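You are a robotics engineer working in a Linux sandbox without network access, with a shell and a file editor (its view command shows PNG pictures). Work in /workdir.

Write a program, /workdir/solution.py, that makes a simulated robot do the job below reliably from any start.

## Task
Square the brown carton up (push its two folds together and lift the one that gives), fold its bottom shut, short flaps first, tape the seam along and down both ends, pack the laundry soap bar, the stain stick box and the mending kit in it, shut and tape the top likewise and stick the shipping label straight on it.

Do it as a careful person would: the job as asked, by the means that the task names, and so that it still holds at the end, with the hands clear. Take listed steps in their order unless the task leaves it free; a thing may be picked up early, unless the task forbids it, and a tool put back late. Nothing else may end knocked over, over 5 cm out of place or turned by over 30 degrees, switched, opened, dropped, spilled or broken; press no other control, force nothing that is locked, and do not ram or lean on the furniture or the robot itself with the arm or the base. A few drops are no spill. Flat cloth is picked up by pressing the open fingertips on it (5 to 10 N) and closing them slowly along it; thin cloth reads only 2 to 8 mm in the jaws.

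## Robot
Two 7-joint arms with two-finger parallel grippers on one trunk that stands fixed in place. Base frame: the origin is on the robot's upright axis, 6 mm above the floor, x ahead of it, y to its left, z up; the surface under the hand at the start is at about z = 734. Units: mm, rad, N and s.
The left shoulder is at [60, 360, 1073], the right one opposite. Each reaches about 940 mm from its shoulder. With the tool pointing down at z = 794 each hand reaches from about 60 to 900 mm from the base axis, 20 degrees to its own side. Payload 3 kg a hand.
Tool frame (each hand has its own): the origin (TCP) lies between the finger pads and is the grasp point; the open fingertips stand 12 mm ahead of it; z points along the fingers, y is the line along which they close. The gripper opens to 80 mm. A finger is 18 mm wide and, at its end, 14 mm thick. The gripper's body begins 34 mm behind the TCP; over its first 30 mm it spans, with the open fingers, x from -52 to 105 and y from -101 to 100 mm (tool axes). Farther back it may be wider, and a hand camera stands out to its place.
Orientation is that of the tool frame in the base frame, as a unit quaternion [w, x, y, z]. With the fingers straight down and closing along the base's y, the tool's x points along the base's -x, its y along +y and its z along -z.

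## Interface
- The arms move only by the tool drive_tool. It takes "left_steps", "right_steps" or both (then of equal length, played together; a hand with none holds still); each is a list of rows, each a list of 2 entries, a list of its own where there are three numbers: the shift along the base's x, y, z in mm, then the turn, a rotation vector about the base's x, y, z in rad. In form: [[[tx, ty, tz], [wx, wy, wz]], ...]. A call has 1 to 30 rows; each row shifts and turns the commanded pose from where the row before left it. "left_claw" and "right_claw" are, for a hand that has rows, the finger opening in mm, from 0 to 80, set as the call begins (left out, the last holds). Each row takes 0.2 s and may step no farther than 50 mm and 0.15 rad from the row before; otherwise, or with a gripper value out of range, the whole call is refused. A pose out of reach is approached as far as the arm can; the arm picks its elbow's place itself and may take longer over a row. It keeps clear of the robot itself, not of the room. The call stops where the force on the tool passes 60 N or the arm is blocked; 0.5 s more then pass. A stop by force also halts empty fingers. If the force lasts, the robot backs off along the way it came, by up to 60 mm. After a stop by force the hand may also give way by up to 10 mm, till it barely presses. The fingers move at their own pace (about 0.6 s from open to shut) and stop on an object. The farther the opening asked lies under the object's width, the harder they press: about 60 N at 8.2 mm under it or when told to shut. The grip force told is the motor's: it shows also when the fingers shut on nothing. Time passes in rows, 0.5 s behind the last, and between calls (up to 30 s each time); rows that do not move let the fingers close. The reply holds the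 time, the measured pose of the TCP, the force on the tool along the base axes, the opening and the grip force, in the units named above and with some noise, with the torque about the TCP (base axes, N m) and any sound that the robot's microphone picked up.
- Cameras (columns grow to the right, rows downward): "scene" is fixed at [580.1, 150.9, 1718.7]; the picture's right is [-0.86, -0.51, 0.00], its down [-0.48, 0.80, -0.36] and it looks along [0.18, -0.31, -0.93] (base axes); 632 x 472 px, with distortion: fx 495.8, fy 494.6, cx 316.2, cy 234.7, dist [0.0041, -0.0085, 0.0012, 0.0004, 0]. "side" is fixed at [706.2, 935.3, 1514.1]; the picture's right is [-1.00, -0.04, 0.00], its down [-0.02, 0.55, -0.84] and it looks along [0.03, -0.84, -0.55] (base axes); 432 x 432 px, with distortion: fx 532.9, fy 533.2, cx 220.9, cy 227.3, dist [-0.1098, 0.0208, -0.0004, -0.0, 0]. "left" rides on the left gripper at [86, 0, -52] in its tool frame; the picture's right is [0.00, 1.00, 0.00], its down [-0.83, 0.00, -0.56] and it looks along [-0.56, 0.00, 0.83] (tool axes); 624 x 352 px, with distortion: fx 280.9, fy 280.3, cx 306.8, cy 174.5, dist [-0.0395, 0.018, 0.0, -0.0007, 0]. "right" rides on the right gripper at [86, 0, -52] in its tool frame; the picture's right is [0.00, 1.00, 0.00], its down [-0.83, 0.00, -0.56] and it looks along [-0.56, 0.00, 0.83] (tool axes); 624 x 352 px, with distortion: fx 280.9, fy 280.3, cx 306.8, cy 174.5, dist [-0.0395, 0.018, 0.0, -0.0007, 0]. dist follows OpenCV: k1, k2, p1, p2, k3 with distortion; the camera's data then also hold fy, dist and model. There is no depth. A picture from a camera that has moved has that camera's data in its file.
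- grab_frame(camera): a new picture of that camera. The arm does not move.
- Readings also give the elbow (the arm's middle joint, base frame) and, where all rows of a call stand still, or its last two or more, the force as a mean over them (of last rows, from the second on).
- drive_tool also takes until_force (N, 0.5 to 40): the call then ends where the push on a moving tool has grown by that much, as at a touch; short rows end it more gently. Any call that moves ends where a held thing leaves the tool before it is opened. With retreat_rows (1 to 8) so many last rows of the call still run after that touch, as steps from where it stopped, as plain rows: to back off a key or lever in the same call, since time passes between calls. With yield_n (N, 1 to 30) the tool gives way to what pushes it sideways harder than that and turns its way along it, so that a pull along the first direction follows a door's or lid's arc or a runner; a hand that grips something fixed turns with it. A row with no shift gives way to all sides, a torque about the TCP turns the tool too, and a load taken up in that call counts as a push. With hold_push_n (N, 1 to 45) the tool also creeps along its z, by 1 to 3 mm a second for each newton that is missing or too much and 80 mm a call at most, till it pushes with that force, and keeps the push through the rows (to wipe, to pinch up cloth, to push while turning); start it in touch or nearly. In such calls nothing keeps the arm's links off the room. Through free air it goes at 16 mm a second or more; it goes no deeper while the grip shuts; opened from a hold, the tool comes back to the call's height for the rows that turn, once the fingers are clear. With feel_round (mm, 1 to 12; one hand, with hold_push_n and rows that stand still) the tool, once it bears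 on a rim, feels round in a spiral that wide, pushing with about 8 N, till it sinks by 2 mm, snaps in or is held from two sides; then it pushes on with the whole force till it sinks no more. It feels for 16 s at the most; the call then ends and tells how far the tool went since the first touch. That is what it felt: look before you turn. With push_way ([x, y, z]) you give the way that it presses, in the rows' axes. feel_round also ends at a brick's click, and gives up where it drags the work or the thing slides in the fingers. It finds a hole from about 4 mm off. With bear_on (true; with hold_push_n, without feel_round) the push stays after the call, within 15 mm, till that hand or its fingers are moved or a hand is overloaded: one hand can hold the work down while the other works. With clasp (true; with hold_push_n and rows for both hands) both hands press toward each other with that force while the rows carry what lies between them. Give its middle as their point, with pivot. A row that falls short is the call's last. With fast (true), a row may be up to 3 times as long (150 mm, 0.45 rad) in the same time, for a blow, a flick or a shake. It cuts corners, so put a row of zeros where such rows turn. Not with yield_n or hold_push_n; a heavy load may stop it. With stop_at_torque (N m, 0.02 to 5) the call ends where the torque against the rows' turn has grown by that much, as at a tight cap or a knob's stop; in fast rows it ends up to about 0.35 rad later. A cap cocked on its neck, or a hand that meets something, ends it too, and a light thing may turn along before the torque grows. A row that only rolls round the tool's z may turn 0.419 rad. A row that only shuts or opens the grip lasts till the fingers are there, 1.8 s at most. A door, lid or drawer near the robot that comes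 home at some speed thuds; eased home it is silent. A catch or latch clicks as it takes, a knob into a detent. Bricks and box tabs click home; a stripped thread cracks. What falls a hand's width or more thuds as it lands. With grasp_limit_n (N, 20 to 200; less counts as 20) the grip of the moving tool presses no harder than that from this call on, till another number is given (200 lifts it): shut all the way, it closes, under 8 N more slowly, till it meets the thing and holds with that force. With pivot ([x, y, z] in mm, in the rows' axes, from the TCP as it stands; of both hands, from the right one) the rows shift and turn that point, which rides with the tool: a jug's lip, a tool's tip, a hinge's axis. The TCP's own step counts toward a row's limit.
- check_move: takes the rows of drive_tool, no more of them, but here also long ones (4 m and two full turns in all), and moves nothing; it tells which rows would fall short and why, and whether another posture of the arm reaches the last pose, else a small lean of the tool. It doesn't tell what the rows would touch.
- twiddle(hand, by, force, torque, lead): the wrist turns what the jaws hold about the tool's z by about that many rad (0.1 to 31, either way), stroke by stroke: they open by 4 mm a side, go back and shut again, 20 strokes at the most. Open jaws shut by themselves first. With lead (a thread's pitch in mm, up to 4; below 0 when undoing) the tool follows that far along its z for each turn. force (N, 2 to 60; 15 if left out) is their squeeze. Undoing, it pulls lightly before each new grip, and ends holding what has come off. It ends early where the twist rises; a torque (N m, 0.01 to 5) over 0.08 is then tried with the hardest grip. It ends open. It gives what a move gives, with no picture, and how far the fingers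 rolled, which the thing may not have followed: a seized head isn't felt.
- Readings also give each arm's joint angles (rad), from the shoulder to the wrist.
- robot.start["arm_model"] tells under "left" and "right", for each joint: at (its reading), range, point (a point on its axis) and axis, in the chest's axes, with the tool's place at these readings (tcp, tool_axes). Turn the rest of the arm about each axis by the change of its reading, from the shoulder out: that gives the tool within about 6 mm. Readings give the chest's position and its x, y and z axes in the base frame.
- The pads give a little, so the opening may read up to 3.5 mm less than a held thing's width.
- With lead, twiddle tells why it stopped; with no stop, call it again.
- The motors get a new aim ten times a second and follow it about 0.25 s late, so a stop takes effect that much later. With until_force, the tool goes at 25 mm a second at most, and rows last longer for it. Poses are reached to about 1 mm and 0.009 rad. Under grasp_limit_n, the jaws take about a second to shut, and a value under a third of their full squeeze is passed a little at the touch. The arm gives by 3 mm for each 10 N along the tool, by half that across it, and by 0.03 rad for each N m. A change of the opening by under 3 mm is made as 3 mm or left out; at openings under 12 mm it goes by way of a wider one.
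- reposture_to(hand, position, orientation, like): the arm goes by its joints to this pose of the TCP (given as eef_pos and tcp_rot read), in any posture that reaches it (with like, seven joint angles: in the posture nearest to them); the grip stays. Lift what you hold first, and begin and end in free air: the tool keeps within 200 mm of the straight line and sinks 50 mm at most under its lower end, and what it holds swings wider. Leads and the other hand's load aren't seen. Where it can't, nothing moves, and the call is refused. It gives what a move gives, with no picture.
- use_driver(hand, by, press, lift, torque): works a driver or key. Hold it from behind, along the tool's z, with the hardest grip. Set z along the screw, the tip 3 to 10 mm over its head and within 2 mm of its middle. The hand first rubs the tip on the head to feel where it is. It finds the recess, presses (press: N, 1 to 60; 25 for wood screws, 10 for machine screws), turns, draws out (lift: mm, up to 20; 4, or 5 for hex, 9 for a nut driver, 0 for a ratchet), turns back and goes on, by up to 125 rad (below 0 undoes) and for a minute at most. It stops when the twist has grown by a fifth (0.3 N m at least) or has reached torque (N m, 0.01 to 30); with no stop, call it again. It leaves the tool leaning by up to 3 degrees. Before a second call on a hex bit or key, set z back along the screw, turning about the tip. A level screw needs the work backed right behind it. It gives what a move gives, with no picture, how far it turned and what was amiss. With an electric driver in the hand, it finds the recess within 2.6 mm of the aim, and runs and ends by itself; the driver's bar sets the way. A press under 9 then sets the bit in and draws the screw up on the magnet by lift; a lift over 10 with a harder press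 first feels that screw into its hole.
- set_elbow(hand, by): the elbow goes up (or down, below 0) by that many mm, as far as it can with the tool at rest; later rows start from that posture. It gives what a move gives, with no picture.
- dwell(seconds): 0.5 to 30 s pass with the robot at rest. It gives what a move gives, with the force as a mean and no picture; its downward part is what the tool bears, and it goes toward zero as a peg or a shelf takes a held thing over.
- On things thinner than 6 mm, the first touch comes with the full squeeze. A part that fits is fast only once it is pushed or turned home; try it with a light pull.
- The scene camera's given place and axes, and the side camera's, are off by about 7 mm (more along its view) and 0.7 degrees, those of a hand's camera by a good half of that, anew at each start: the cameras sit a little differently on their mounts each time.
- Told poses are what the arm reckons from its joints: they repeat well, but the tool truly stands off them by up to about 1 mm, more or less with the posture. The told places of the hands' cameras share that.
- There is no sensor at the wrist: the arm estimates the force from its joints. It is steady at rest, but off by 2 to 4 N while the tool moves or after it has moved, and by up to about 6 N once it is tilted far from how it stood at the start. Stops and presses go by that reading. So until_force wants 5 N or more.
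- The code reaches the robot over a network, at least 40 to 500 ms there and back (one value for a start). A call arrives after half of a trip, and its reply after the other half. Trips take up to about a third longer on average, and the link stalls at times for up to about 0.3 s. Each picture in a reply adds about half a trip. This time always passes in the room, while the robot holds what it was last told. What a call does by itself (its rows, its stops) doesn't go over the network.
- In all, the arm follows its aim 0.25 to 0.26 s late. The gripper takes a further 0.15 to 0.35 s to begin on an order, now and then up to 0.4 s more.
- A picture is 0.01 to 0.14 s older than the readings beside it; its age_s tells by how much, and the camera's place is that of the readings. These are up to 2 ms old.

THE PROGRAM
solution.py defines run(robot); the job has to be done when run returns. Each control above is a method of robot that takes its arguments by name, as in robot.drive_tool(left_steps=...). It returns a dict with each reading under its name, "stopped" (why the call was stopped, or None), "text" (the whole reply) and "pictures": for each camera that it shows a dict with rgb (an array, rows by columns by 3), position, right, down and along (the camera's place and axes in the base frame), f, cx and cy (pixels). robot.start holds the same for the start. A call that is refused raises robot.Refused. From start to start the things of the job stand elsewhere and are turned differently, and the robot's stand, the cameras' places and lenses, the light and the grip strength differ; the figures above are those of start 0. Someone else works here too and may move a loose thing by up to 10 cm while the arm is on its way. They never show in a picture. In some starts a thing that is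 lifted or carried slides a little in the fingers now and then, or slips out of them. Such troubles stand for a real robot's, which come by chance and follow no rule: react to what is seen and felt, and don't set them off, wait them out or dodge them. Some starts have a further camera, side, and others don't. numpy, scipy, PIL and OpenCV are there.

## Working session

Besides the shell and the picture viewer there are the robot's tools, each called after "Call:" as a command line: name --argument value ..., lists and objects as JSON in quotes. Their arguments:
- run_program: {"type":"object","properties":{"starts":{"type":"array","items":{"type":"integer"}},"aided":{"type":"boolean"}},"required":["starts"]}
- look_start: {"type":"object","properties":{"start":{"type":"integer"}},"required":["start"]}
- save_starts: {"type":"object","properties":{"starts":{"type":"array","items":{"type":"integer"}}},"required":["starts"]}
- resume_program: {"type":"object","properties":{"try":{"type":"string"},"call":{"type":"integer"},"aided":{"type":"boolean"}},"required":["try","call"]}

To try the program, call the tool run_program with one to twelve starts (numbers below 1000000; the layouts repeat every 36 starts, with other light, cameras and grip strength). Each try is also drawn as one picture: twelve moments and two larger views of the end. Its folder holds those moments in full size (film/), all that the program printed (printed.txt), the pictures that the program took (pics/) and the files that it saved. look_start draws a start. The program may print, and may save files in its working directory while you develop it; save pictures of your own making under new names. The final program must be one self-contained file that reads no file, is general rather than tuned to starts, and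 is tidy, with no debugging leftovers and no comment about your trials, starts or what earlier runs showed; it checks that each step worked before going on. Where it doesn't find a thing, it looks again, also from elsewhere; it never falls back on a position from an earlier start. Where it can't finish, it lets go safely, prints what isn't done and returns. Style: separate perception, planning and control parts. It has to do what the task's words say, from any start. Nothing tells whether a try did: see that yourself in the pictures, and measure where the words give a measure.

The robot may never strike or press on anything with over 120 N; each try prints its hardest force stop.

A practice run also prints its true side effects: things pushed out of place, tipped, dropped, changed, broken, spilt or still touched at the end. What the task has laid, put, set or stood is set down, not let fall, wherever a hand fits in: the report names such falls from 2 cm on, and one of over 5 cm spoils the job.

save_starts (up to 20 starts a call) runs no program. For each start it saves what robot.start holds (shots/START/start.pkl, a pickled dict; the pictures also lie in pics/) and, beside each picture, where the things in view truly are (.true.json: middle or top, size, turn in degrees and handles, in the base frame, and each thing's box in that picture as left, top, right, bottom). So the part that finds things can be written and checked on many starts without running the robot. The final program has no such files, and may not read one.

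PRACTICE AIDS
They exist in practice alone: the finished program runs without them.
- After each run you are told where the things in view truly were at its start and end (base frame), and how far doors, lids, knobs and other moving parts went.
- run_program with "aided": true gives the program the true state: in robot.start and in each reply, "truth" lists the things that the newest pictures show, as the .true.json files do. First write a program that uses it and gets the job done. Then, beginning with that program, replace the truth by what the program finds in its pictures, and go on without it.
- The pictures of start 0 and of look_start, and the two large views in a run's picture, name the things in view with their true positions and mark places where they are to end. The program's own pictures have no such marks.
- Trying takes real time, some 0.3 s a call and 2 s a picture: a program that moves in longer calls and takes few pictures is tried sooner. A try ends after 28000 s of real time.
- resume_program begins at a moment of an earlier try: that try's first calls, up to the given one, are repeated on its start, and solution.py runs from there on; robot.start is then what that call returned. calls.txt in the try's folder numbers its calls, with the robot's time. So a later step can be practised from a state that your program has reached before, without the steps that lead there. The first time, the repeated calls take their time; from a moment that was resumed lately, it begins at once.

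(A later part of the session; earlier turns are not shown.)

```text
truly, at the start (base frame, mm): brown carton middle [697.0, -184.0, 743.0], turned -102.0 degrees; laundry soap bar middle [598.0, 45.0, 758.0], turned -77.0 degrees; brown carton inside top [654.0, -174.0, 830.0], turned -102.0 degrees; stain stick box middle [773.0, -9.0, 759.0], turned 173.0 degrees; mending kit middle [715.0, 87.0, 755.0], turned -87.0 degrees; shipping label middle [846.0, 103.0, 817.0], turned -77.0 degrees; brown carton back bottom flap middle [569.0, -329.0, 753.0], turned to 0.0 degrees (shut 90.0, open 0.0); brown carton right bottom flap middle [565.0, -365.0, 746.0], turned to -0.0 degrees (shut 90.0, open 0.0); brown carton front bottom flap middle [606.0, -164.0, 743.0], turned to 0.0 degrees (shut 90.0, open 0.0); brown carton left bottom flap middle [617.0, -130.0, 750.0], turned to 0.0 degrees (shut 90.0, open 0.0); brown carton back wall middle [661.0, -350.0, 753.0], turned to 178.0 degrees (shut 90.0, open 0.0); brown carton right wall middle [653.0, -384.0, 746.0], turned to 2.0 degrees (shut 90.0, open 0.0); label feeder middle [871.0, 109.0, 779.0], turned -77.0 degrees; brown carton left wall middle [705.0, -150.0, 750.0], turned to 2.0 degrees (shut 90.0, open 0.0)
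truly, at the end (base frame, mm): brown carton middle [705.0, -9.0, 794.0], turned -10.0 degrees; laundry soap bar middle [714.0, -115.0, 764.0], turned 81.0 degrees; brown carton inside top [690.0, -95.0, 749.0], turned -10.0 degrees; stain stick box middle [666.0, -123.0, 765.0], turned -99.0 degrees; mending kit middle [683.0, -134.0, 797.0], turned 81.0 degrees; shipping label middle [539.0, 30.0, 1053.0], turned -45.0 degrees; brown carton left top flap middle [616.0, -80.0, 839.0], turned to 91.9 degrees (shut 90.0, open 0.0); brown carton back top flap middle [688.0, -139.0, 844.0], turned to 90.2 degrees (shut 90.0, open 0.0); brown carton front top flap middle [698.0, -52.0, 844.0], turned to 90.2 degrees (shut 90.0, open 0.0); brown carton back wall middle [681.0, -181.0, 794.0], turned to 92.1 degrees (shut 90.0, open 0.0); brown carton left wall middle [573.0, -74.0, 794.0], turned to 87.9 degrees (shut 90.0, open 0.0); brown carton right top flap middle [770.0, -110.0, 839.0], turned to 91.9 degrees (shut 90.0, open 0.0); brown carton left bottom flap middle [616.0, -80.0, 747.0], turned to 89.7 degrees (shut 90.0, open 0.0); brown carton back bottom flap middle [688.0, -139.0, 743.0], turned to 90.0 degrees (shut 90.0, open 0.0); brown carton front bottom flap middle [698.0, -52.0, 743.0], turned to 90.0 degrees (shut 90.0, open 0.0); brown carton right wall middle [813.0, -116.0, 794.0], turned to 87.9 degrees (shut 90.0, open 0.0)
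truly, parts that move: brown carton back bottom flap turns from 90 (shut) to 0 (open) degrees: 0 at the start, -0.6 to 90.3 on the way, 90 at the end; brown carton right bottom flap turns from 90 (shut) to 0 (open) degrees: -0 at the start, -0 to 151.7 on the way, 89.7 at the end; brown carton front bottom flap turns from 90 (shut) to 0 (open) degrees: 0 at the start, -0.1 to 90.3 on the way, 90 at the end; brown carton left bottom flap turns from 90 (shut) to 0 (open) degrees: 0 at the start, 0 to 151.1 on the way, 89.7 at the end; brown carton back wall turns from 90 (shut) to 0 (open) degrees: 178 at the start, 45 to 178 on the way, 92.1 at the end; brown carton right wall turns from 90 (shut) to 0 (open) degrees: 2 at the start, 2 to 135 on the way, 87.9 at the end; brown carton left wall turns from 90 (shut) to 0 (open) degrees: 2 at the start, 2 to 135 on the way, 87.9 at the end; brown carton right top flap turns from 90 (shut) to 0 (open) degrees: -0 at the start, -0 to 153 on the way, 91.9 at the end
FAILED step 11 call 606: Failure the label is not seen lying straight on the carton sim 1480s real 1744s

start 28: the program ran to its end; ended at 1308 s after 568 calls; force stops 0; side effects: none; picture: runs/087_start28/film.png
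truly, at the start (base frame, mm): brown carton middle [724.0, -103.0, 747.0], turned -95.0 degrees; laundry soap bar middle [517.0, 73.0, 762.0], turned 4.0 degrees; brown carton inside top [679.0, -99.0, 834.0], turned -95.0 degrees; stain stick box middle [634.0, 93.0, 763.0], turned -5.0 degrees; mending kit middle [662.0, 188.0, 759.0], turned 94.0 degrees; shipping label middle [800.0, 126.0, 821.0], turned -101.0 degrees; brown carton back bottom flap middle [615.0, -263.0, 757.0], turned to 0.0 degrees (shut 90.0, open 0.0); brown carton back wall middle [708.0, -272.0, 757.0], turned to 178.0 degrees (shut 90.0, open 0.0); brown carton front bottom flap middle [630.0, -94.0, 747.0], turned to 0.0 degrees (shut 90.0, open 0.0); brown carton left bottom flap middle [637.0, -60.0, 754.0], turned to 0.0 degrees (shut 90.0, open 0.0); label feeder middle [826.0, 121.0, 783.0], turned -101.0 degrees; brown carton back top flap middle [802.0, -281.0, 757.0], turned to 0.0 degrees (shut 90.0, open 0.0); brown carton left wall middle [727.0, -68.0, 754.0], turned to 2.0 degrees (shut 90.0, open 0.0)
truly, at the end (base frame, mm): brown carton middle [700.0, 13.0, 798.0], turned -10.0 degrees; brown carton inside top [686.0, -72.0, 753.0], turned -10.0 degrees; stain stick box middle [656.0, -99.0, 769.0], turned 79.0 degrees; mending kit middle [674.0, -109.0, 800.0], turned -101.0 degrees; shipping label middle [691.0, -26.0, 850.0], turned -99.0 degrees
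truly, parts that move: brown carton back bottom flap turns from 90 (shut) to 0 (open) degrees: 0 at the start, -0.1 to 90.4 on the way, 90 at the end; brown carton back wall turns from 90 (shut) to 0 (open) degrees: 178 at the start, 45 to 178 on the way, 88.6 at the end; brown carton front bottom flap turns from 90 (shut) to 0 (open) degrees: 0 at the start, 0 to 90.3 on the way, 90 at the end; brown carton left bottom flap turns from 90 (shut) to 0 (open) degrees: 0 at the start, 0 to 146.7 on the way, 89.7 at the end; brown carton back top flap turns from 90 (shut) to 0 (open) degrees: 0 at the start, -1 to 90.3 on the way, 90.2 at the end; brown carton left wall turns from 90 (shut) to 0 (open) degrees: 2 at the start, 2 to 135 on the way, 91.4 at the end; brown carton right bottom flap turns from 90 (shut) to 0 (open) degrees: -0 at the start, -0 to 153 on the way, 89.8 at the end; brown carton left top flap turns from 90 (shut) to 0 (open) degrees: 0 at the start, 0 to 147.8 on the way, 90 at the end
ALL DONE sim 1308s real 1587s

start 29: the program ran to its end; ended at 1434 s after 653 calls; force stops 0; side effects: none; picture: runs/087_start29/film.png
truly, at the start (base frame, mm): brown carton middle [700.0, -164.0, 735.0], turned -97.0 degrees; laundry soap bar middle [525.0, 24.0, 750.0], turned 167.0 degrees; brown carton inside top [655.0, -158.0, 822.0], turned -97.0 degrees; stain stick box middle [600.0, 136.0, 751.0], turned 51.0 degrees; mending kit middle [702.0, 60.0, 747.0], turned -116.0 degrees; shipping label middle [837.0, 80.0, 808.0], turned -71.0 degrees; brown carton back bottom flap middle [585.0, -320.0, 745.0], turned to 0.0 degrees (shut 90.0, open 0.0); brown carton right bottom flap middle [585.0, -356.0, 738.0],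 turned to -0.0 degrees (shut 90.0, open 0.0); brown carton front bottom flap middle [607.0, -152.0, 735.0], turned to 0.0 degrees (shut 90.0, open 0.0); brown carton left bottom flap middle [615.0, -117.0, 742.0], turned to 0.0 degrees (shut 90.0, open 0.0); brown carton back wall middle [678.0, -332.0, 745.0], turned to 178.0 degrees (shut 90.0, open 0.0); brown carton left wall middle [704.0, -129.0, 742.0], turned to 2.0 degrees (shut 90.0, open 0.0); brown carton back top flap middle [772.0, -344.0, 745.0], turned to 0.0 degrees (shut 90.0, open 0.0); label feeder middle [862.0, 88.0, 771.0], turned -71.0 degrees; brown carton front top flap middle [793.0, -175.0, 735.0], turned to 0.0 degrees (shut 90.0, open 0.0); brown carton left top flap middle [793.0, -140.0, 742.0], turned to 0.0 degrees (shut 90.0, open 0.0)
truly, at the end (base frame, mm): brown carton middle [710.0, -25.0, 786.0], turned -11.0 degrees; brown carton inside top [694.0, -110.0, 741.0], turned -11.0 degrees; stain stick box middle [717.0, -148.0, 757.0], turned 80.0 degrees; mending kit middle [684.0, -151.0, 788.0], turned 80.0 degrees; shipping label middle [704.0, -67.0, 838.0], turned -100.0 degrees
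truly, parts that move: brown carton back bottom flap turns from 90 (shut) to 0 (open) degrees: 0 at the start, -0.4 to 90.3 on the way, 90 at the end; brown carton right bottom flap turns from 90 (shut) to 0 (open) degrees: -0 at the start, -0 to 150.9 on the way, 89.7 at the end; brown carton front bottom flap turns from 90 (shut) to 0 (open) degrees: 0 at the start, -0.2 to 90.3 on the way, 90 at the end; brown carton left bottom flap turns from 90 (shut) to 0 (open) degrees: 0 at the start, 0 to 150.9 on the way, 89.7 at the end; brown carton back wall turns from 90 (shut) to 0 (open) degrees: 178 at the start, 45 to 178 on the way, 92.2 at the end; brown carton left wall turns from 90 (shut) to 0 (open) degrees: 2 at the start, 2 to 135 on the way, 87.8 at the end; brown carton back top flap turns from 90 (shut) to 0 (open) degrees: 0 at the start, -0.1 to 90.3 on the way, 90.2 at the end; brown carton front top flap turns from 90 (shut) to 0 (open) degrees: 0 at the start, 0 to 90.3 on the way, 90.2 at the end
ALL DONE sim 1434s real 1722s

start 30: the program ran to its end; ended at 1230 s after 533 calls; force stops 0; side effects: none; picture: runs/087_start30/film.png
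truly, at the start (base frame, mm): brown carton middle [711.0, -152.0, 733.0], turned -92.0 degrees; laundry soap bar middle [844.0, 24.0, 748.0], turned -6.0 degrees; brown carton inside top [667.0, -150.0, 820.0], turned -92.0 degrees; stain stick box middle [646.0, 148.0, 749.0], turned -60.0 degrees; mending kit middle [747.0, 41.0, 745.0], turned -99.0 degrees; shipping label middle [923.0, 127.0, 806.0], turned -78.0 degrees; brown carton back bottom flap middle [613.0, -319.0, 743.0], turned to 0.0 degrees (shut 90.0, open 0.0); brown carton right bottom flap middle [616.0, -354.0, 736.0], turned to -0.0 degrees (shut 90.0, open 0.0); brown carton front bottom flap middle [618.0, -149.0, 733.0], turned to 0.0 degrees (shut 90.0, open 0.0); brown carton left bottom flap middle [622.0, -114.0, 740.0], turned to 0.0 degrees (shut 90.0, open 0.0); brown carton back wall middle [707.0, -321.0, 743.0], turned to 178.0 degrees (shut 90.0, open 0.0); brown carton right wall middle [706.0, -357.0, 736.0], turned to 2.0 degrees (shut 90.0, open 0.0); brown carton left wall middle [712.0, -117.0, 740.0], turned to 2.0 degrees (shut 90.0, open 0.0); brown carton back top flap middle [801.0, -324.0, 743.0], turned to 0.0 degrees (shut 90.0, open 0.0); brown carton right top flap middle [796.0, -359.0, 736.0], turned to -0.0 degrees (shut 90.0, open 0.0); brown carton front top flap middle [805.0, -154.0, 733.0], turned to 0.0 degrees (shut 90.0, open 0.0)
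truly, at the end (base frame, mm): brown carton middle [685.0, -201.0, 783.0], turned 170.0 degrees; laundry soap bar middle [673.0, -128.0, 754.0], turned 80.0 degrees; brown carton inside top [699.0, -115.0, 739.0], turned 170.0 degrees; mending kit middle [686.0, -153.0, 786.0], turned 82.0 degrees; shipping label middle [704.0, -69.0, 836.0], turned -99.0 degrees
truly, parts that move: brown carton back bottom flap turns from 90 (shut) to 0 (open) degrees: 0 at the start, 0 to 90.3 on the way, 90 at the end; brown carton right bottom flap turns from 90 (shut) to 0 (open) degrees: -0 at the start, -0 to 153.9 on the way, 89.7 at the end; brown carton front bottom flap turns from 90 (shut) to 0 (open) degrees: 0 at the start, 0 to 90.4 on the way, 90 at the end; brown carton left bottom flap turns from 90 (shut) to 0 (open) degrees: 0 at the start, 0 to 150.4 on the way, 89.7 at the end; brown carton back wall turns from 90 (shut) to 0 (open) degrees: 178 at the start, 45 to 178 on the way, 92 at the end; brown carton right wall turns from 90 (shut) to 0 (open) degrees: 2 at the start, 2 to 135 on the way, 88 at the end; brown carton left wall turns from 90 (shut) to 0 (open) degrees: 2 at the start, 2 to 135 on the way, 88 at the end; brown carton back top flap turns from 90 (shut) to 0 (open) degrees: 0 at the start, 0 to 90.3 on the way, 90.2 at the end
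ALL DONE sim 1230s real 1512s

start 31: the program ran to its end; ended at 174 s after 102 calls; force stops 0; side effects: none; picture: runs/087_start31/film.png
truly, at the start (base frame, mm): brown carton middle [528.0, -252.0, 745.0], turned -76.0 degrees; laundry soap bar middle [588.0, -69.0, 761.0], turned -5.0 degrees; brown carton inside top [485.0, -263.0, 832.0], turned -76.0 degrees; stain stick box middle [530.0, 29.0, 762.0], turned -50.0 degrees; mending kit middle [633.0, 20.0, 758.0], turned -83.0 degrees; shipping label middle [723.0, -15.0, 819.0], turned -98.0 degrees; brown carton back bottom flap middle [480.0, -440.0, 755.0], turned to 0.0 degrees (shut 90.0, open 0.0); brown carton front bottom flap middle [438.0, -275.0, 745.0], turned to 0.0 degrees (shut 90.0, open 0.0); brown carton left bottom flap middle [433.0, -240.0, 752.0], turned to 0.0 degrees (shut 90.0, open 0.0); brown carton right bottom flap middle [492.0, -473.0, 748.0], turned to -0.0 degrees (shut 90.0, open 0.0); brown carton back wall middle [571.0, -416.0, 755.0], turned to 178.0 degrees (shut 90.0, open 0.0); label feeder middle [749.0, -19.0, 781.0], turned -98.0 degrees; brown carton left wall middle [520.0, -218.0, 752.0], turned to 2.0 degrees (shut 90.0, open 0.0); brown carton back top flap middle [662.0, -393.0, 755.0], turned to 0.0 degrees (shut 90.0, open 0.0); brown carton front top flap middle [619.0, -229.0, 745.0], turned to 0.0 degrees (shut 90.0, open 0.0); brown carton left top flap middle [607.0, -195.0, 752.0], turned to 0.0 degrees (shut 90.0, open 0.0)
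truly, at the end (base frame, mm): brown carton middle [528.0, -252.0, 745.0], turned -76.0 degrees; laundry soap bar middle [588.0, -69.0, 761.0], turned -5.0 degrees; brown carton inside top [485.0, -263.0, 832.0], turned -76.0 degrees; stain stick box middle [530.0, 29.0, 762.0], turned -50.0 degrees; mending kit middle [633.0, 20.0, 758.0], turned -83.0 degrees; shipping label middle [723.0, -15.0, 819.0], turned -98.0 degrees; label feeder middle [749.0, -19.0, 781.0], turned -98.0 degrees; brown carton right bottom flap middle [492.0, -473.0, 748.0], turned to -0.0 degrees (shut 90.0, open 0.0); brown carton back bottom flap middle [480.0, -440.0, 755.0], turned to 0.0 degrees (shut 90.0, open 0.0); blue tape gun middle [523.0, -746.0, 773.0], turned -7.0 degrees; brown carton left top flap middle [607.0, -195.0, 752.0], turned to 0.0 degrees (shut 90.0, open 0.0); brown carton left wall middle [520.0, -218.0, 752.0], turned to 2.0 degrees (shut 90.0, open 0.0); brown carton back wall middle [571.0, -416.0, 755.0], turned to 178.0 degrees (shut 90.0, open 0.0); brown carton front top flap middle [619.0, -229.0, 745.0], turned to 0.0 degrees (shut 90.0, open 0.0)
truly, parts that move: brown carton back bottom flap turns from 90 (shut) to 0 (open) degrees: 0 at the start, 0 to 0 on the way, 0 at the end; brown carton front bottom flap turns from 90 (shut) to 0 (open) degrees: 0 at the start, 0 to 0 on the way, 0 at the end; brown carton left bottom flap turns from 90 (shut) to 0 (open) degrees: 0 at the start, 0 to 0 on the way, 0 at the end; brown carton right bottom flap turns from 90 (shut) to 0 (open) degrees: -0 at the start, -0 to -0 on the way, -0 at the end; brown carton back wall turns from 90 (shut) to 0 (open) degrees: 178 at the start, 178 to 178 on the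 way, 178 at the end; brown carton left wall turns from 90 (shut) to 0 (open) degrees: 2 at the start, 2 to 2 on the way, 2 at the end; brown carton back top flap turns from 90 (shut) to 0 (open) degrees: 0 at the start, 0 to 0 on the way, 0 at the end; brown carton front top flap turns from 90 (shut) to 0 (open) degrees: 0 at the start, 0 to 0 on the way, 0 at the end
solution.py:32: RuntimeWarning: invalid value encountered in divide
  return np.asarray(v, float) / np.linalg.norm(v)
FAILED step 1 call 102: Failure the things round the carton do not stay put sim 173s real 189s

start 32: the program ran to its end; ended at 1346 s after 616 calls; force stops 0; side effects: none; picture: runs/087_start32/film.png
truly, at the start (base frame, mm): brown carton middle [676.0, -125.0, 743.0], turned -88.0 degrees; laundry soap bar middle [586.0, 95.0, 758.0], turned 59.0 degrees; brown carton inside top [632.0, -127.0, 830.0], turned -88.0 degrees; stain stick box middle [613.0, 233.0, 759.0], turned 38.0 degrees; mending kit middle [719.0, 127.0, 755.0], turned -109.0 degrees; shipping label middle [872.0, 177.0, 816.0], turned -120.0 degrees; brown carton back bottom flap middle [589.0, -298.0, 753.0], turned to 0.0 degrees (shut 90.0, open 0.0); brown carton front bottom flap middle [582.0, -128.0, 743.0], turned to 0.0 degrees (shut 90.0, open 0.0); brown carton left bottom flap middle [585.0, -93.0, 750.0], turned to 0.0 degrees (shut 90.0, open 0.0); brown carton back wall middle [683.0, -295.0, 753.0], turned to 178.0 degrees (shut 90.0, open 0.0); brown carton right bottom flap middle [594.0, -333.0, 746.0], turned to -0.0 degrees (shut 90.0, open 0.0); brown carton left wall middle [675.0, -90.0, 750.0], turned to 2.0 degrees (shut 90.0, open 0.0); brown carton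 right wall middle [684.0, -330.0, 746.0], turned to 2.0 degrees (shut 90.0, open 0.0); brown carton back top flap middle [776.0, -291.0, 753.0], turned to 0.0 degrees (shut 90.0, open 0.0); brown carton front top flap middle [770.0, -121.0, 743.0], turned to 0.0 degrees (shut 90.0, open 0.0); brown carton left top flap middle [765.0, -86.0, 750.0], turned to 0.0 degrees (shut 90.0, open 0.0)
truly, at the end (base frame, mm): brown carton middle [686.0, -193.0, 794.0], turned 170.0 degrees; laundry soap bar middle [718.0, -124.0, 764.0], turned 80.0 degrees; brown carton inside top [701.0, -107.0, 749.0], turned 170.0 degrees; stain stick box middle [670.0, -132.0, 765.0], turned 80.0 degrees; mending kit middle [688.0, -143.0, 797.0], turned 81.0 degrees; shipping label middle [705.0, -65.0, 846.0], turned -100.0 degrees
truly, parts that move: brown carton back bottom flap turns from 90 (shut) to 0 (open) degrees: 0 at the start, -0.5 to 90.3 on the way, 90 at the end; brown carton front bottom flap turns from 90 (shut) to 0 (open) degrees: 0 at the start, -0.1 to 90.3 on the way, 90 at the end; brown carton left bottom flap turns from 90 (shut) to 0 (open) degrees: 0 at the start, 0 to 150.7 on the way, 89.7 at the end; brown carton back wall turns from 90 (shut) to 0 (open) degrees: 178 at the start, 45 to 178 on the way, 92.2 at the end; brown carton right bottom flap turns from 90 (shut) to 0 (open) degrees: -0 at the start, -0 to 152.4 on the way, 89.7 at the end; brown carton left wall turns from 90 (shut) to 0 (open) degrees: 2 at the start, 2 to 135 on the way, 87.8 at the end; brown carton right wall turns from 90 (shut) to 0 (open) degrees: 2 at the start, 2 to 135 on the way, 87.8 at the end; brown carton back top flap turns from 90 (shut) to 0 (open) degrees: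 0 at the start, -0.3 to 90.3 on the way, 90.2 at the end
ALL DONE sim 1346s real 1632s

start 33: the program ran to its end; ended at 1795 s after 898 calls; force stops 0; side effects: none; picture: runs/087_start33/film.png
truly, at the start (base frame, mm): brown carton middle [562.0, -158.0, 740.0], turned -85.0 degrees; laundry soap bar middle [545.0, 27.0, 756.0], turned 19.0 degrees; brown carton inside top [518.0, -162.0, 827.0], turned -85.0 degrees; stain stick box middle [531.0, 114.0, 757.0], turned 163.0 degrees; mending kit middle [725.0, 34.0, 753.0], turned -87.0 degrees; shipping label middle [842.0, 82.0, 814.0], turned -95.0 degrees; brown carton back bottom flap middle [485.0, -336.0, 750.0], turned to 0.0 degrees (shut 90.0, open 0.0); brown carton back wall middle [578.0, -327.0, 750.0], turned to 178.0 degrees (shut 90.0, open 0.0); brown carton back top flap middle [672.0, -318.0, 750.0], turned to 0.0 degrees (shut 90.0, open 0.0); brown carton front bottom flap middle [469.0, -167.0, 740.0], turned to 0.0 degrees (shut 90.0, open 0.0); brown carton left bottom flap middle [469.0, -132.0, 747.0], turned to 0.0 degrees (shut 90.0, open 0.0); brown carton left wall middle [559.0, -123.0, 747.0], turned to 2.0 degrees (shut 90.0, open 0.0); brown carton front top flap middle [655.0, -149.0, 740.0], turned to 0.0 degrees (shut 90.0, open 0.0); brown carton left top flap middle [648.0, -115.0, 747.0], turned to 0.0 degrees (shut 90.0, open 0.0); label feeder middle [868.0, 80.0, 776.0], turned -95.0 degrees; blue tape gun middle [652.0, -605.0, 768.0], turned 6.0 degrees
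truly, at the end (base frame, mm): brown carton middle [761.0, -261.0, 791.0], turned -90.0 degrees; laundry soap bar middle [545.0, 27.0, 756.0], turned 19.0 degrees; brown carton inside top [674.0, -261.0, 746.0], turned -90.0 degrees; stain stick box middle [620.0, 135.0, 757.0], turned 163.0 degrees; mending kit middle [725.0, 34.0, 753.0], turned -87.0 degrees; shipping label middle [842.0, 82.0, 814.0], turned -95.0 degrees; label feeder middle [868.0, 80.0, 776.0], turned -95.0 degrees; brown carton left top flap middle [674.0, -142.0, 881.0], turned to 0.0 degrees (shut 90.0, open 0.0); brown carton right top flap middle [674.0, -386.0, 881.0], turned to 0.1 degrees (shut 90.0, open 0.0); blue tape gun middle [652.0, -606.0, 768.0], turned 5.0 degrees; brown carton back top flap middle [587.0, -267.0, 885.0], turned to 0.2 degrees (shut 90.0, open 0.0); brown carton left wall middle [674.0, -142.0, 791.0], turned to 87.8 degrees (shut 90.0, open 0.0)
truly, parts that move: brown carton back bottom flap turns from 90 (shut) to 0 (open) degrees: 0 at the start, -0.1 to 90.3 on the way, 90.2 at the end; brown carton back wall turns from 90 (shut) to 0 (open) degrees: 178 at the start, 45 to 178 on the way, 92.2 at the end; brown carton back top flap turns from 90 (shut) to 0 (open) degrees: 0 at the start, -0.5 to 6.3 on the way, 0.2 at the end; brown carton front bottom flap turns from 90 (shut) to 0 (open) degrees: 0 at the start, -0.6 to 90.3 on the way, 90.2 at the end; brown carton left bottom flap turns from 90 (shut) to 0 (open) degrees: 0 at the start, 0 to 151.6 on the way, 89.9 at the end; brown carton left wall turns from 90 (shut) to 0 (open) degrees: 2 at the start, 2 to 135 on the way, 87.8 at the end; brown carton front top flap turns from 90 (shut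) to 0 (open) degrees: 0 at the start, 0 to 6.6 on the way, 1.5 at the end; brown carton left top flap turns from 90 (shut) to 0 (open) degrees: 0 at the start, 0 to 0 on the way, 0 at the end
FAILED step 7 call 898: Failure not packed: stain stick box, laundry soap bar, mending kit sim 1795s real 1761s

start 34: the program ran to its end; ended at 1355 s after 650 calls; force stops 0; side effects: none; picture: runs/087_start34/film.png
truly, at the start (base frame, mm): brown carton middle [663.0, -71.0, 735.0], turned -74.0 degrees; laundry soap bar middle [528.0, 94.0, 751.0], turned 172.0 degrees; brown carton inside top [620.0, -83.0, 822.0], turned -74.0 degrees; stain stick box middle [508.0, 173.0, 752.0], turned 2.0 degrees; mending kit middle [644.0, 177.0, 748.0], turned -53.0 degrees; shipping label middle [748.0, 177.0, 809.0], turned -82.0 degrees; brown carton front bottom flap middle [573.0, -96.0, 735.0], turned to 0.0 degrees (shut 90.0, open 0.0); brown carton left bottom flap middle [567.0, -61.0, 742.0], turned to 0.0 degrees (shut 90.0, open 0.0); brown carton back bottom flap middle [619.0, -260.0, 745.0], turned to 0.0 degrees (shut 90.0, open 0.0); label feeder middle [774.0, 181.0, 771.0], turned -82.0 degrees; brown carton right bottom flap middle [632.0, -293.0, 738.0], turned to -0.0 degrees (shut 90.0, open 0.0); brown carton left wall middle [654.0, -37.0, 742.0], turned to 2.0 degrees (shut 90.0, open 0.0); brown carton back wall middle [709.0, -234.0, 745.0], turned to 178.0 degrees (shut 90.0, open 0.0); brown carton right wall middle [719.0, -268.0, 738.0], turned to 2.0 degrees (shut 90.0, open 0.0); brown carton left top flap middle [740.0, -13.0, 742.0], turned to 0.0 degrees (shut 90.0, open 0.0); brown carton front top flap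 middle [754.0, -45.0, 735.0], turned to 0.0 degrees (shut 90.0, open 0.0)
truly, at the end (base frame, mm): brown carton middle [709.0, -1.0, 786.0], turned -10.0 degrees; laundry soap bar middle [672.0, -100.0, 757.0], turned 79.0 degrees; brown carton inside top [693.0, -86.0, 742.0], turned -10.0 degrees; stain stick box middle [715.0, -124.0, 757.0], turned -100.0 degrees; mending kit middle [683.0, -125.0, 789.0], turned 81.0 degrees; shipping label middle [701.0, -42.0, 839.0], turned -100.0 degrees
truly, parts that move: brown carton front bottom flap turns from 90 (shut) to 0 (open) degrees: 0 at the start, -0.1 to 90.3 on the way, 90 at the end; brown carton left bottom flap turns from 90 (shut) to 0 (open) degrees: 0 at the start, 0 to 150.5 on the way, 89.7 at the end; brown carton back bottom flap turns from 90 (shut) to 0 (open) degrees: 0 at the start, 0 to 90.3 on the way, 90 at the end; brown carton right bottom flap turns from 90 (shut) to 0 (open) degrees: -0 at the start, -0 to 151.4 on the way, 89.7 at the end; brown carton left wall turns from 90 (shut) to 0 (open) degrees: 2 at the start, 2 to 135 on the way, 87.8 at the end; brown carton back wall turns from 90 (shut) to 0 (open) degrees: 178 at the start, 45 to 178 on the way, 92.2 at the end; brown carton right wall turns from 90 (shut) to 0 (open) degrees: 2 at the start, 2 to 135 on the way, 87.8 at the end; brown carton left top flap turns from 90 (shut) to 0 (open) degrees: 0 at the start, -0.1 to 151.2 on the way, 90.5 at the end
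ALL DONE sim 1355s real 1608s

start 35: the program ran to its end; ended at 1296 s after 566 calls; force stops 0; side effects: none; picture: runs/087_start35/film.png
truly, at the start (base frame, mm): brown carton middle [661.0, -124.0, 741.0], turned -84.0 degrees; laundry soap bar middle [561.0, 67.0, 756.0], turned 6.0 degrees; brown carton inside top [617.0, -128.0, 828.0], turned -84.0 degrees; stain stick box middle [553.0, 147.0, 757.0], turned 6.0 degrees; mending kit middle [658.0, 153.0, 753.0], turned -84.0 degrees; shipping label middle [764.0, 144.0, 814.0], turned -84.0 degrees; brown carton back bottom flap middle [586.0, -302.0, 751.0], turned to 0.0 degrees (shut 90.0, open 0.0); brown carton right bottom flap middle [593.0, -337.0, 744.0], turned to -0.0 degrees (shut 90.0, open 0.0); brown carton front bottom flap middle [568.0, -133.0, 741.0], turned to 0.0 degrees (shut 90.0, open 0.0); label feeder middle [790.0, 146.0, 777.0], turned -84.0 degrees; brown carton left bottom flap middle [568.0, -98.0, 748.0], turned to 0.0 degrees (shut 90.0, open 0.0); brown carton back wall middle [679.0, -293.0, 751.0], turned to 178.0 degrees (shut 90.0, open 0.0); brown carton right wall middle [683.0, -328.0, 744.0], turned to 2.0 degrees (shut 90.0, open 0.0); brown carton left wall middle [658.0, -89.0, 748.0], turned to 2.0 degrees (shut 90.0, open 0.0); brown carton back top flap middle [772.0, -283.0, 751.0], turned to 0.0 degrees (shut 90.0, open 0.0); brown carton left top flap middle [747.0, -79.0, 748.0], turned to 0.0 degrees (shut 90.0, open 0.0)
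truly, at the end (base frame, mm): brown carton middle [703.0, 22.0, 792.0], turned -10.0 degrees; laundry soap bar middle [663.0, -77.0, 762.0], turned 81.0 degrees; brown carton inside top [688.0, -64.0, 747.0], turned -10.0 degrees; stain stick box middle [707.0, -102.0, 763.0], turned 79.0 degrees; mending kit middle [678.0, -103.0, 794.0], turned 81.0 degrees; shipping label middle [695.0, -20.0, 844.0], turned -99.0 degrees
truly, parts that move: brown carton back bottom flap turns from 90 (shut) to 0 (open) degrees: 0 at the start, -0.2 to 90.4 on the way, 90 at the end; brown carton right bottom flap turns from 90 (shut) to 0 (open) degrees: -0 at the start, -0 to 151.3 on the way, 89.7 at the end; brown carton front bottom flap turns from 90 (shut) to 0 (open) degrees: 0 at the start, 0 to 90.4 on the way, 90 at the end; brown carton left bottom flap turns from 90 (shut) to 0 (open) degrees: 0 at the start, 0 to 153.6 on the way, 89.7 at the end; brown carton back wall turns from 90 (shut) to 0 (open) degrees: 178 at the start, 45 to 178 on the way, 90.4 at the end; brown carton right wall turns from 90 (shut) to 0 (open) degrees: 2 at the start, 2 to 135 on the way, 89.6 at the end; brown carton left wall turns from 90 (shut) to 0 (open) degrees: 2 at the start, 2 to 135 on the way, 89.6 at the end; brown carton back top flap turns from 90 (shut) to 0 (open) degrees: 0 at the start, 0 to 90.4 on the way, 90.3 at the end
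ALL DONE sim 1296s real 1570s
```

```bash
cd /workdir && wc -l src/*.py && ls runs | tail -15
```

```text
   119 src/00_head.py
   549 src/10_vision.py
   217 src/20_poses.py
   632 src/25_plan.py
   365 src/30_control.py
   586 src/40_job.py
  2468 total
084_start18
085_start18
086_start17
087_start22
087_start24
087_start26
087_start27
087_start28
087_start29
087_start30
087_start31
087_start32
087_start33
087_start34
087_start35
```

```bash
cd /workdir && grep -n "^def \|^class \|^    def " src/*.py | awk -F: '{printf "%s:%s:%s\n",$1,$2,$3}' | sed 's/src\///; s/\.py//; s/    def /  ./; s/def //' | cut -c1-70 | awk -F: '{printf "%s%s:%s; ", ($1!=p? "\n"$1"\n":""), $2, $3; p=$1}' | sed 's/([^;]*;/;/g'
```

```text
00_head
23:class Failure; 27:vec; 31:unit; 35:turn; 39:rotvec; 43:wrap; 47:axes; 54:class Pose; 57:  .__init__; 60:  .__call__; 63:  .__matmul__; 66:  .__add__; 69:  .local; 72:  .inverse; 75:  .toward; 79:  .yaw; 83:flat; 87:block; 92:drum; 
10_vision
26:table_chroma; 39:class View; 42:  .__init__; 55:  ._beside_fingers; 63:  ._classify; 75:  .evidence; 86:  .camera; 89:  ._to_pixels; 97:  .project; 101:  .on_level; 108:  .at; 111:  .blobs; 119:sample; 125:coverage; 142:search; 144:  .score; 147:  .climb; 161:silhouette; 189:find_edges; 207:fit; 230:placed; 235:good_parts; 240:flat_carton_parts; 241:  .panel; 249:tube_parts; 257:standing_parts; 276:lying; 291:locate; 293:  .model; 306:guesses_at; 311:find_flat_carton; 325:sightings; 330:find; 339:find_fallen; 359:ground_map; 365:ground_grid; 369:find_table_top; 378:find_board; 384:  .run; 387:  .members; 400:in_sight; 405:track; 411:filled; 416:close_up; 418:  .moved; 421:  .model; 429:held_label; 431:  .model; 439:laid_label; 445:calibrate; 447:  .model; 458:fit_tube; 460:  .model; 473:fit_standing; 475: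  .model; 487:short_flap_angle; 489:  .contrast; 500:tape_cover; 502:  .stands_out; 508:  .sightings_of; 518:morph; 522:patches; 528:seen_in_carton; 533:  .shaped_like_soap; 
20_poses
7:sin; 11:cos; 15:tip; 20:at_left_fold; 26:at_right_fold; 31:raising; 44:racking; 50:backing; 55:clasping; 60:tumbling; 66:on_short_flap; 74:on_long_flap; 81:pinching_flap; 85:straddling; 90:steadying; 96:holding_gun; 100:twisted; 104:swinging_gun; 109:gun_flip; 116:gun_at; 136:pinching_label; 141:peeling; 146:label_root; 151:laying; 161:holding_good; 169:eyeing_good; 174:in_carton; 179:stowing; 193:gathering; 199:pressing; 203:toppling; 215:viewing; 
25_plan
23:finger_balls; 28:carried; 32:edge_balls; 40:class Box; 41:  .distance; 50:class Scene; 53:  .__init__; 62:  .set_carton; 66:  .obstacles; 73:  .in_the_open; 78:  .overhang; 84:class Arm; 89:  .__init__; 97:  .forward; 108:  .solve; 126:  .roll_to; 132:  .follow; 143:  ._follow_from; 155:  .wrist_balls; 163:stacked; 167:slants; 172:shortfall; 177:class Planner; 183:  .__init__; 187:  ._room; 191:  ._hand_room; 202:  ._arm_cost; 212:  .choose; 240:  ._body_room; 249:  .route; 275:  .can_swing; 280:  .viewpoint; 287:  .table_touch; 294:  .dragging_carton; 302:  ._squaring_strokes; 308:  .squaring; 329:  .making_room; 339:  .room_left_by; 344:  ._places; 350:  ._place_cost; 354:  ._footprint; 357:  ._distance; 360:  .short_flap_facing; 364:  ._short_flap_strokes; 368:  ._tumble_strokes; 378:  .standing_up; 392:  .flipping; 401:  .tape_stroke; 406:  .gun_grip; 413:  .gun_flipping; 428:  .gun_aside; 440:  .taping_place; 464:  .gun_grip_apart; 472:  ._room_beside; 476:  .packing_place; 495:  .turning; 525:  ._grip_stroke; 530:  .good_grip; 534:  .toppling; 551:  .dragging_free; 556:  .dragging_gun; 564:  .dragging_aside; 569:  ._dragging;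 607:  .label_spot; 610:  .labelling; 618:  .steadying_beside; 625:  .smoothing; 
30_control
7:class Stopped; 11:class FellShort; 15:class Missing; 19:class Slipped; 23:along; 29:rows_between; 33:class Arms; 38:  .__init__; 44:  .pose; 48:  .force; 51:  .joints; 54:  .gap; 57:  .squeeze; 65:  .holds; 68:  .idle; 73:  ._note; 77:  ._on_aim; 80:  .move; 114:  .go; 117:  .shift; 120:  .jaws; 123:  ._exact_gap; 132:  .open_in_step; 140:  .grip_lightly; 150:  .raise_elbow; 156:  .wait; 160:  .press; 169:  ._reposture; 175:  .obstacles; 180:  ._cross; 192:  .travel; 212:  .set_down; 220:  .parking; 223:  .park; 227:class Eyes; 230:  .__init__; 236:  .snap; 243:  .look; 252:  .survey; 271:  ._take_stock; 283:  ._touch_table; 296:  .update; 310:  .lies_between_fingers; 318:  .hangs_well; 322:  .seek; 340:  .round_carton; 344:  .measure_standing; 355:  .laid_label; 358:  .taped; 
40_job
7:needed; 13:both; 17:class Job; 18:  .__init__; 28:  .carton; 31:  .steps; 48:  .drag; 59:  .lay_flat; 76:  .make_room; 94:  .look_over_flat_carton; 101:  .square_up; 110:  .open_out; 126:  .set_creases; 148:  .rack_over; 158:  .tumble; 184:  .stand_up; 189:  .turn_over; 197:  .swing_to; 219:  .fold_short_flaps; 240:  .fold_long_flaps; 256:  .free_gun; 266:  .grip_gun; 284:  .put_gun; 294:  .move_gun; 302:  .flip_gun; 316:  .tape; 334:  .return_gun; 341:  .hold_flaps_shut; 348:  .run_tape; 397:  .pack; 417:  .pack_good; 453:  .take_good; 477:  .stow; 490:  .gather; 509:  .look_inside; 514:  .stick_label; 523:  .take_label; 542:  .lay_label; 556:  .smooth_label; 564:  .withdraw; 577:run; 
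```

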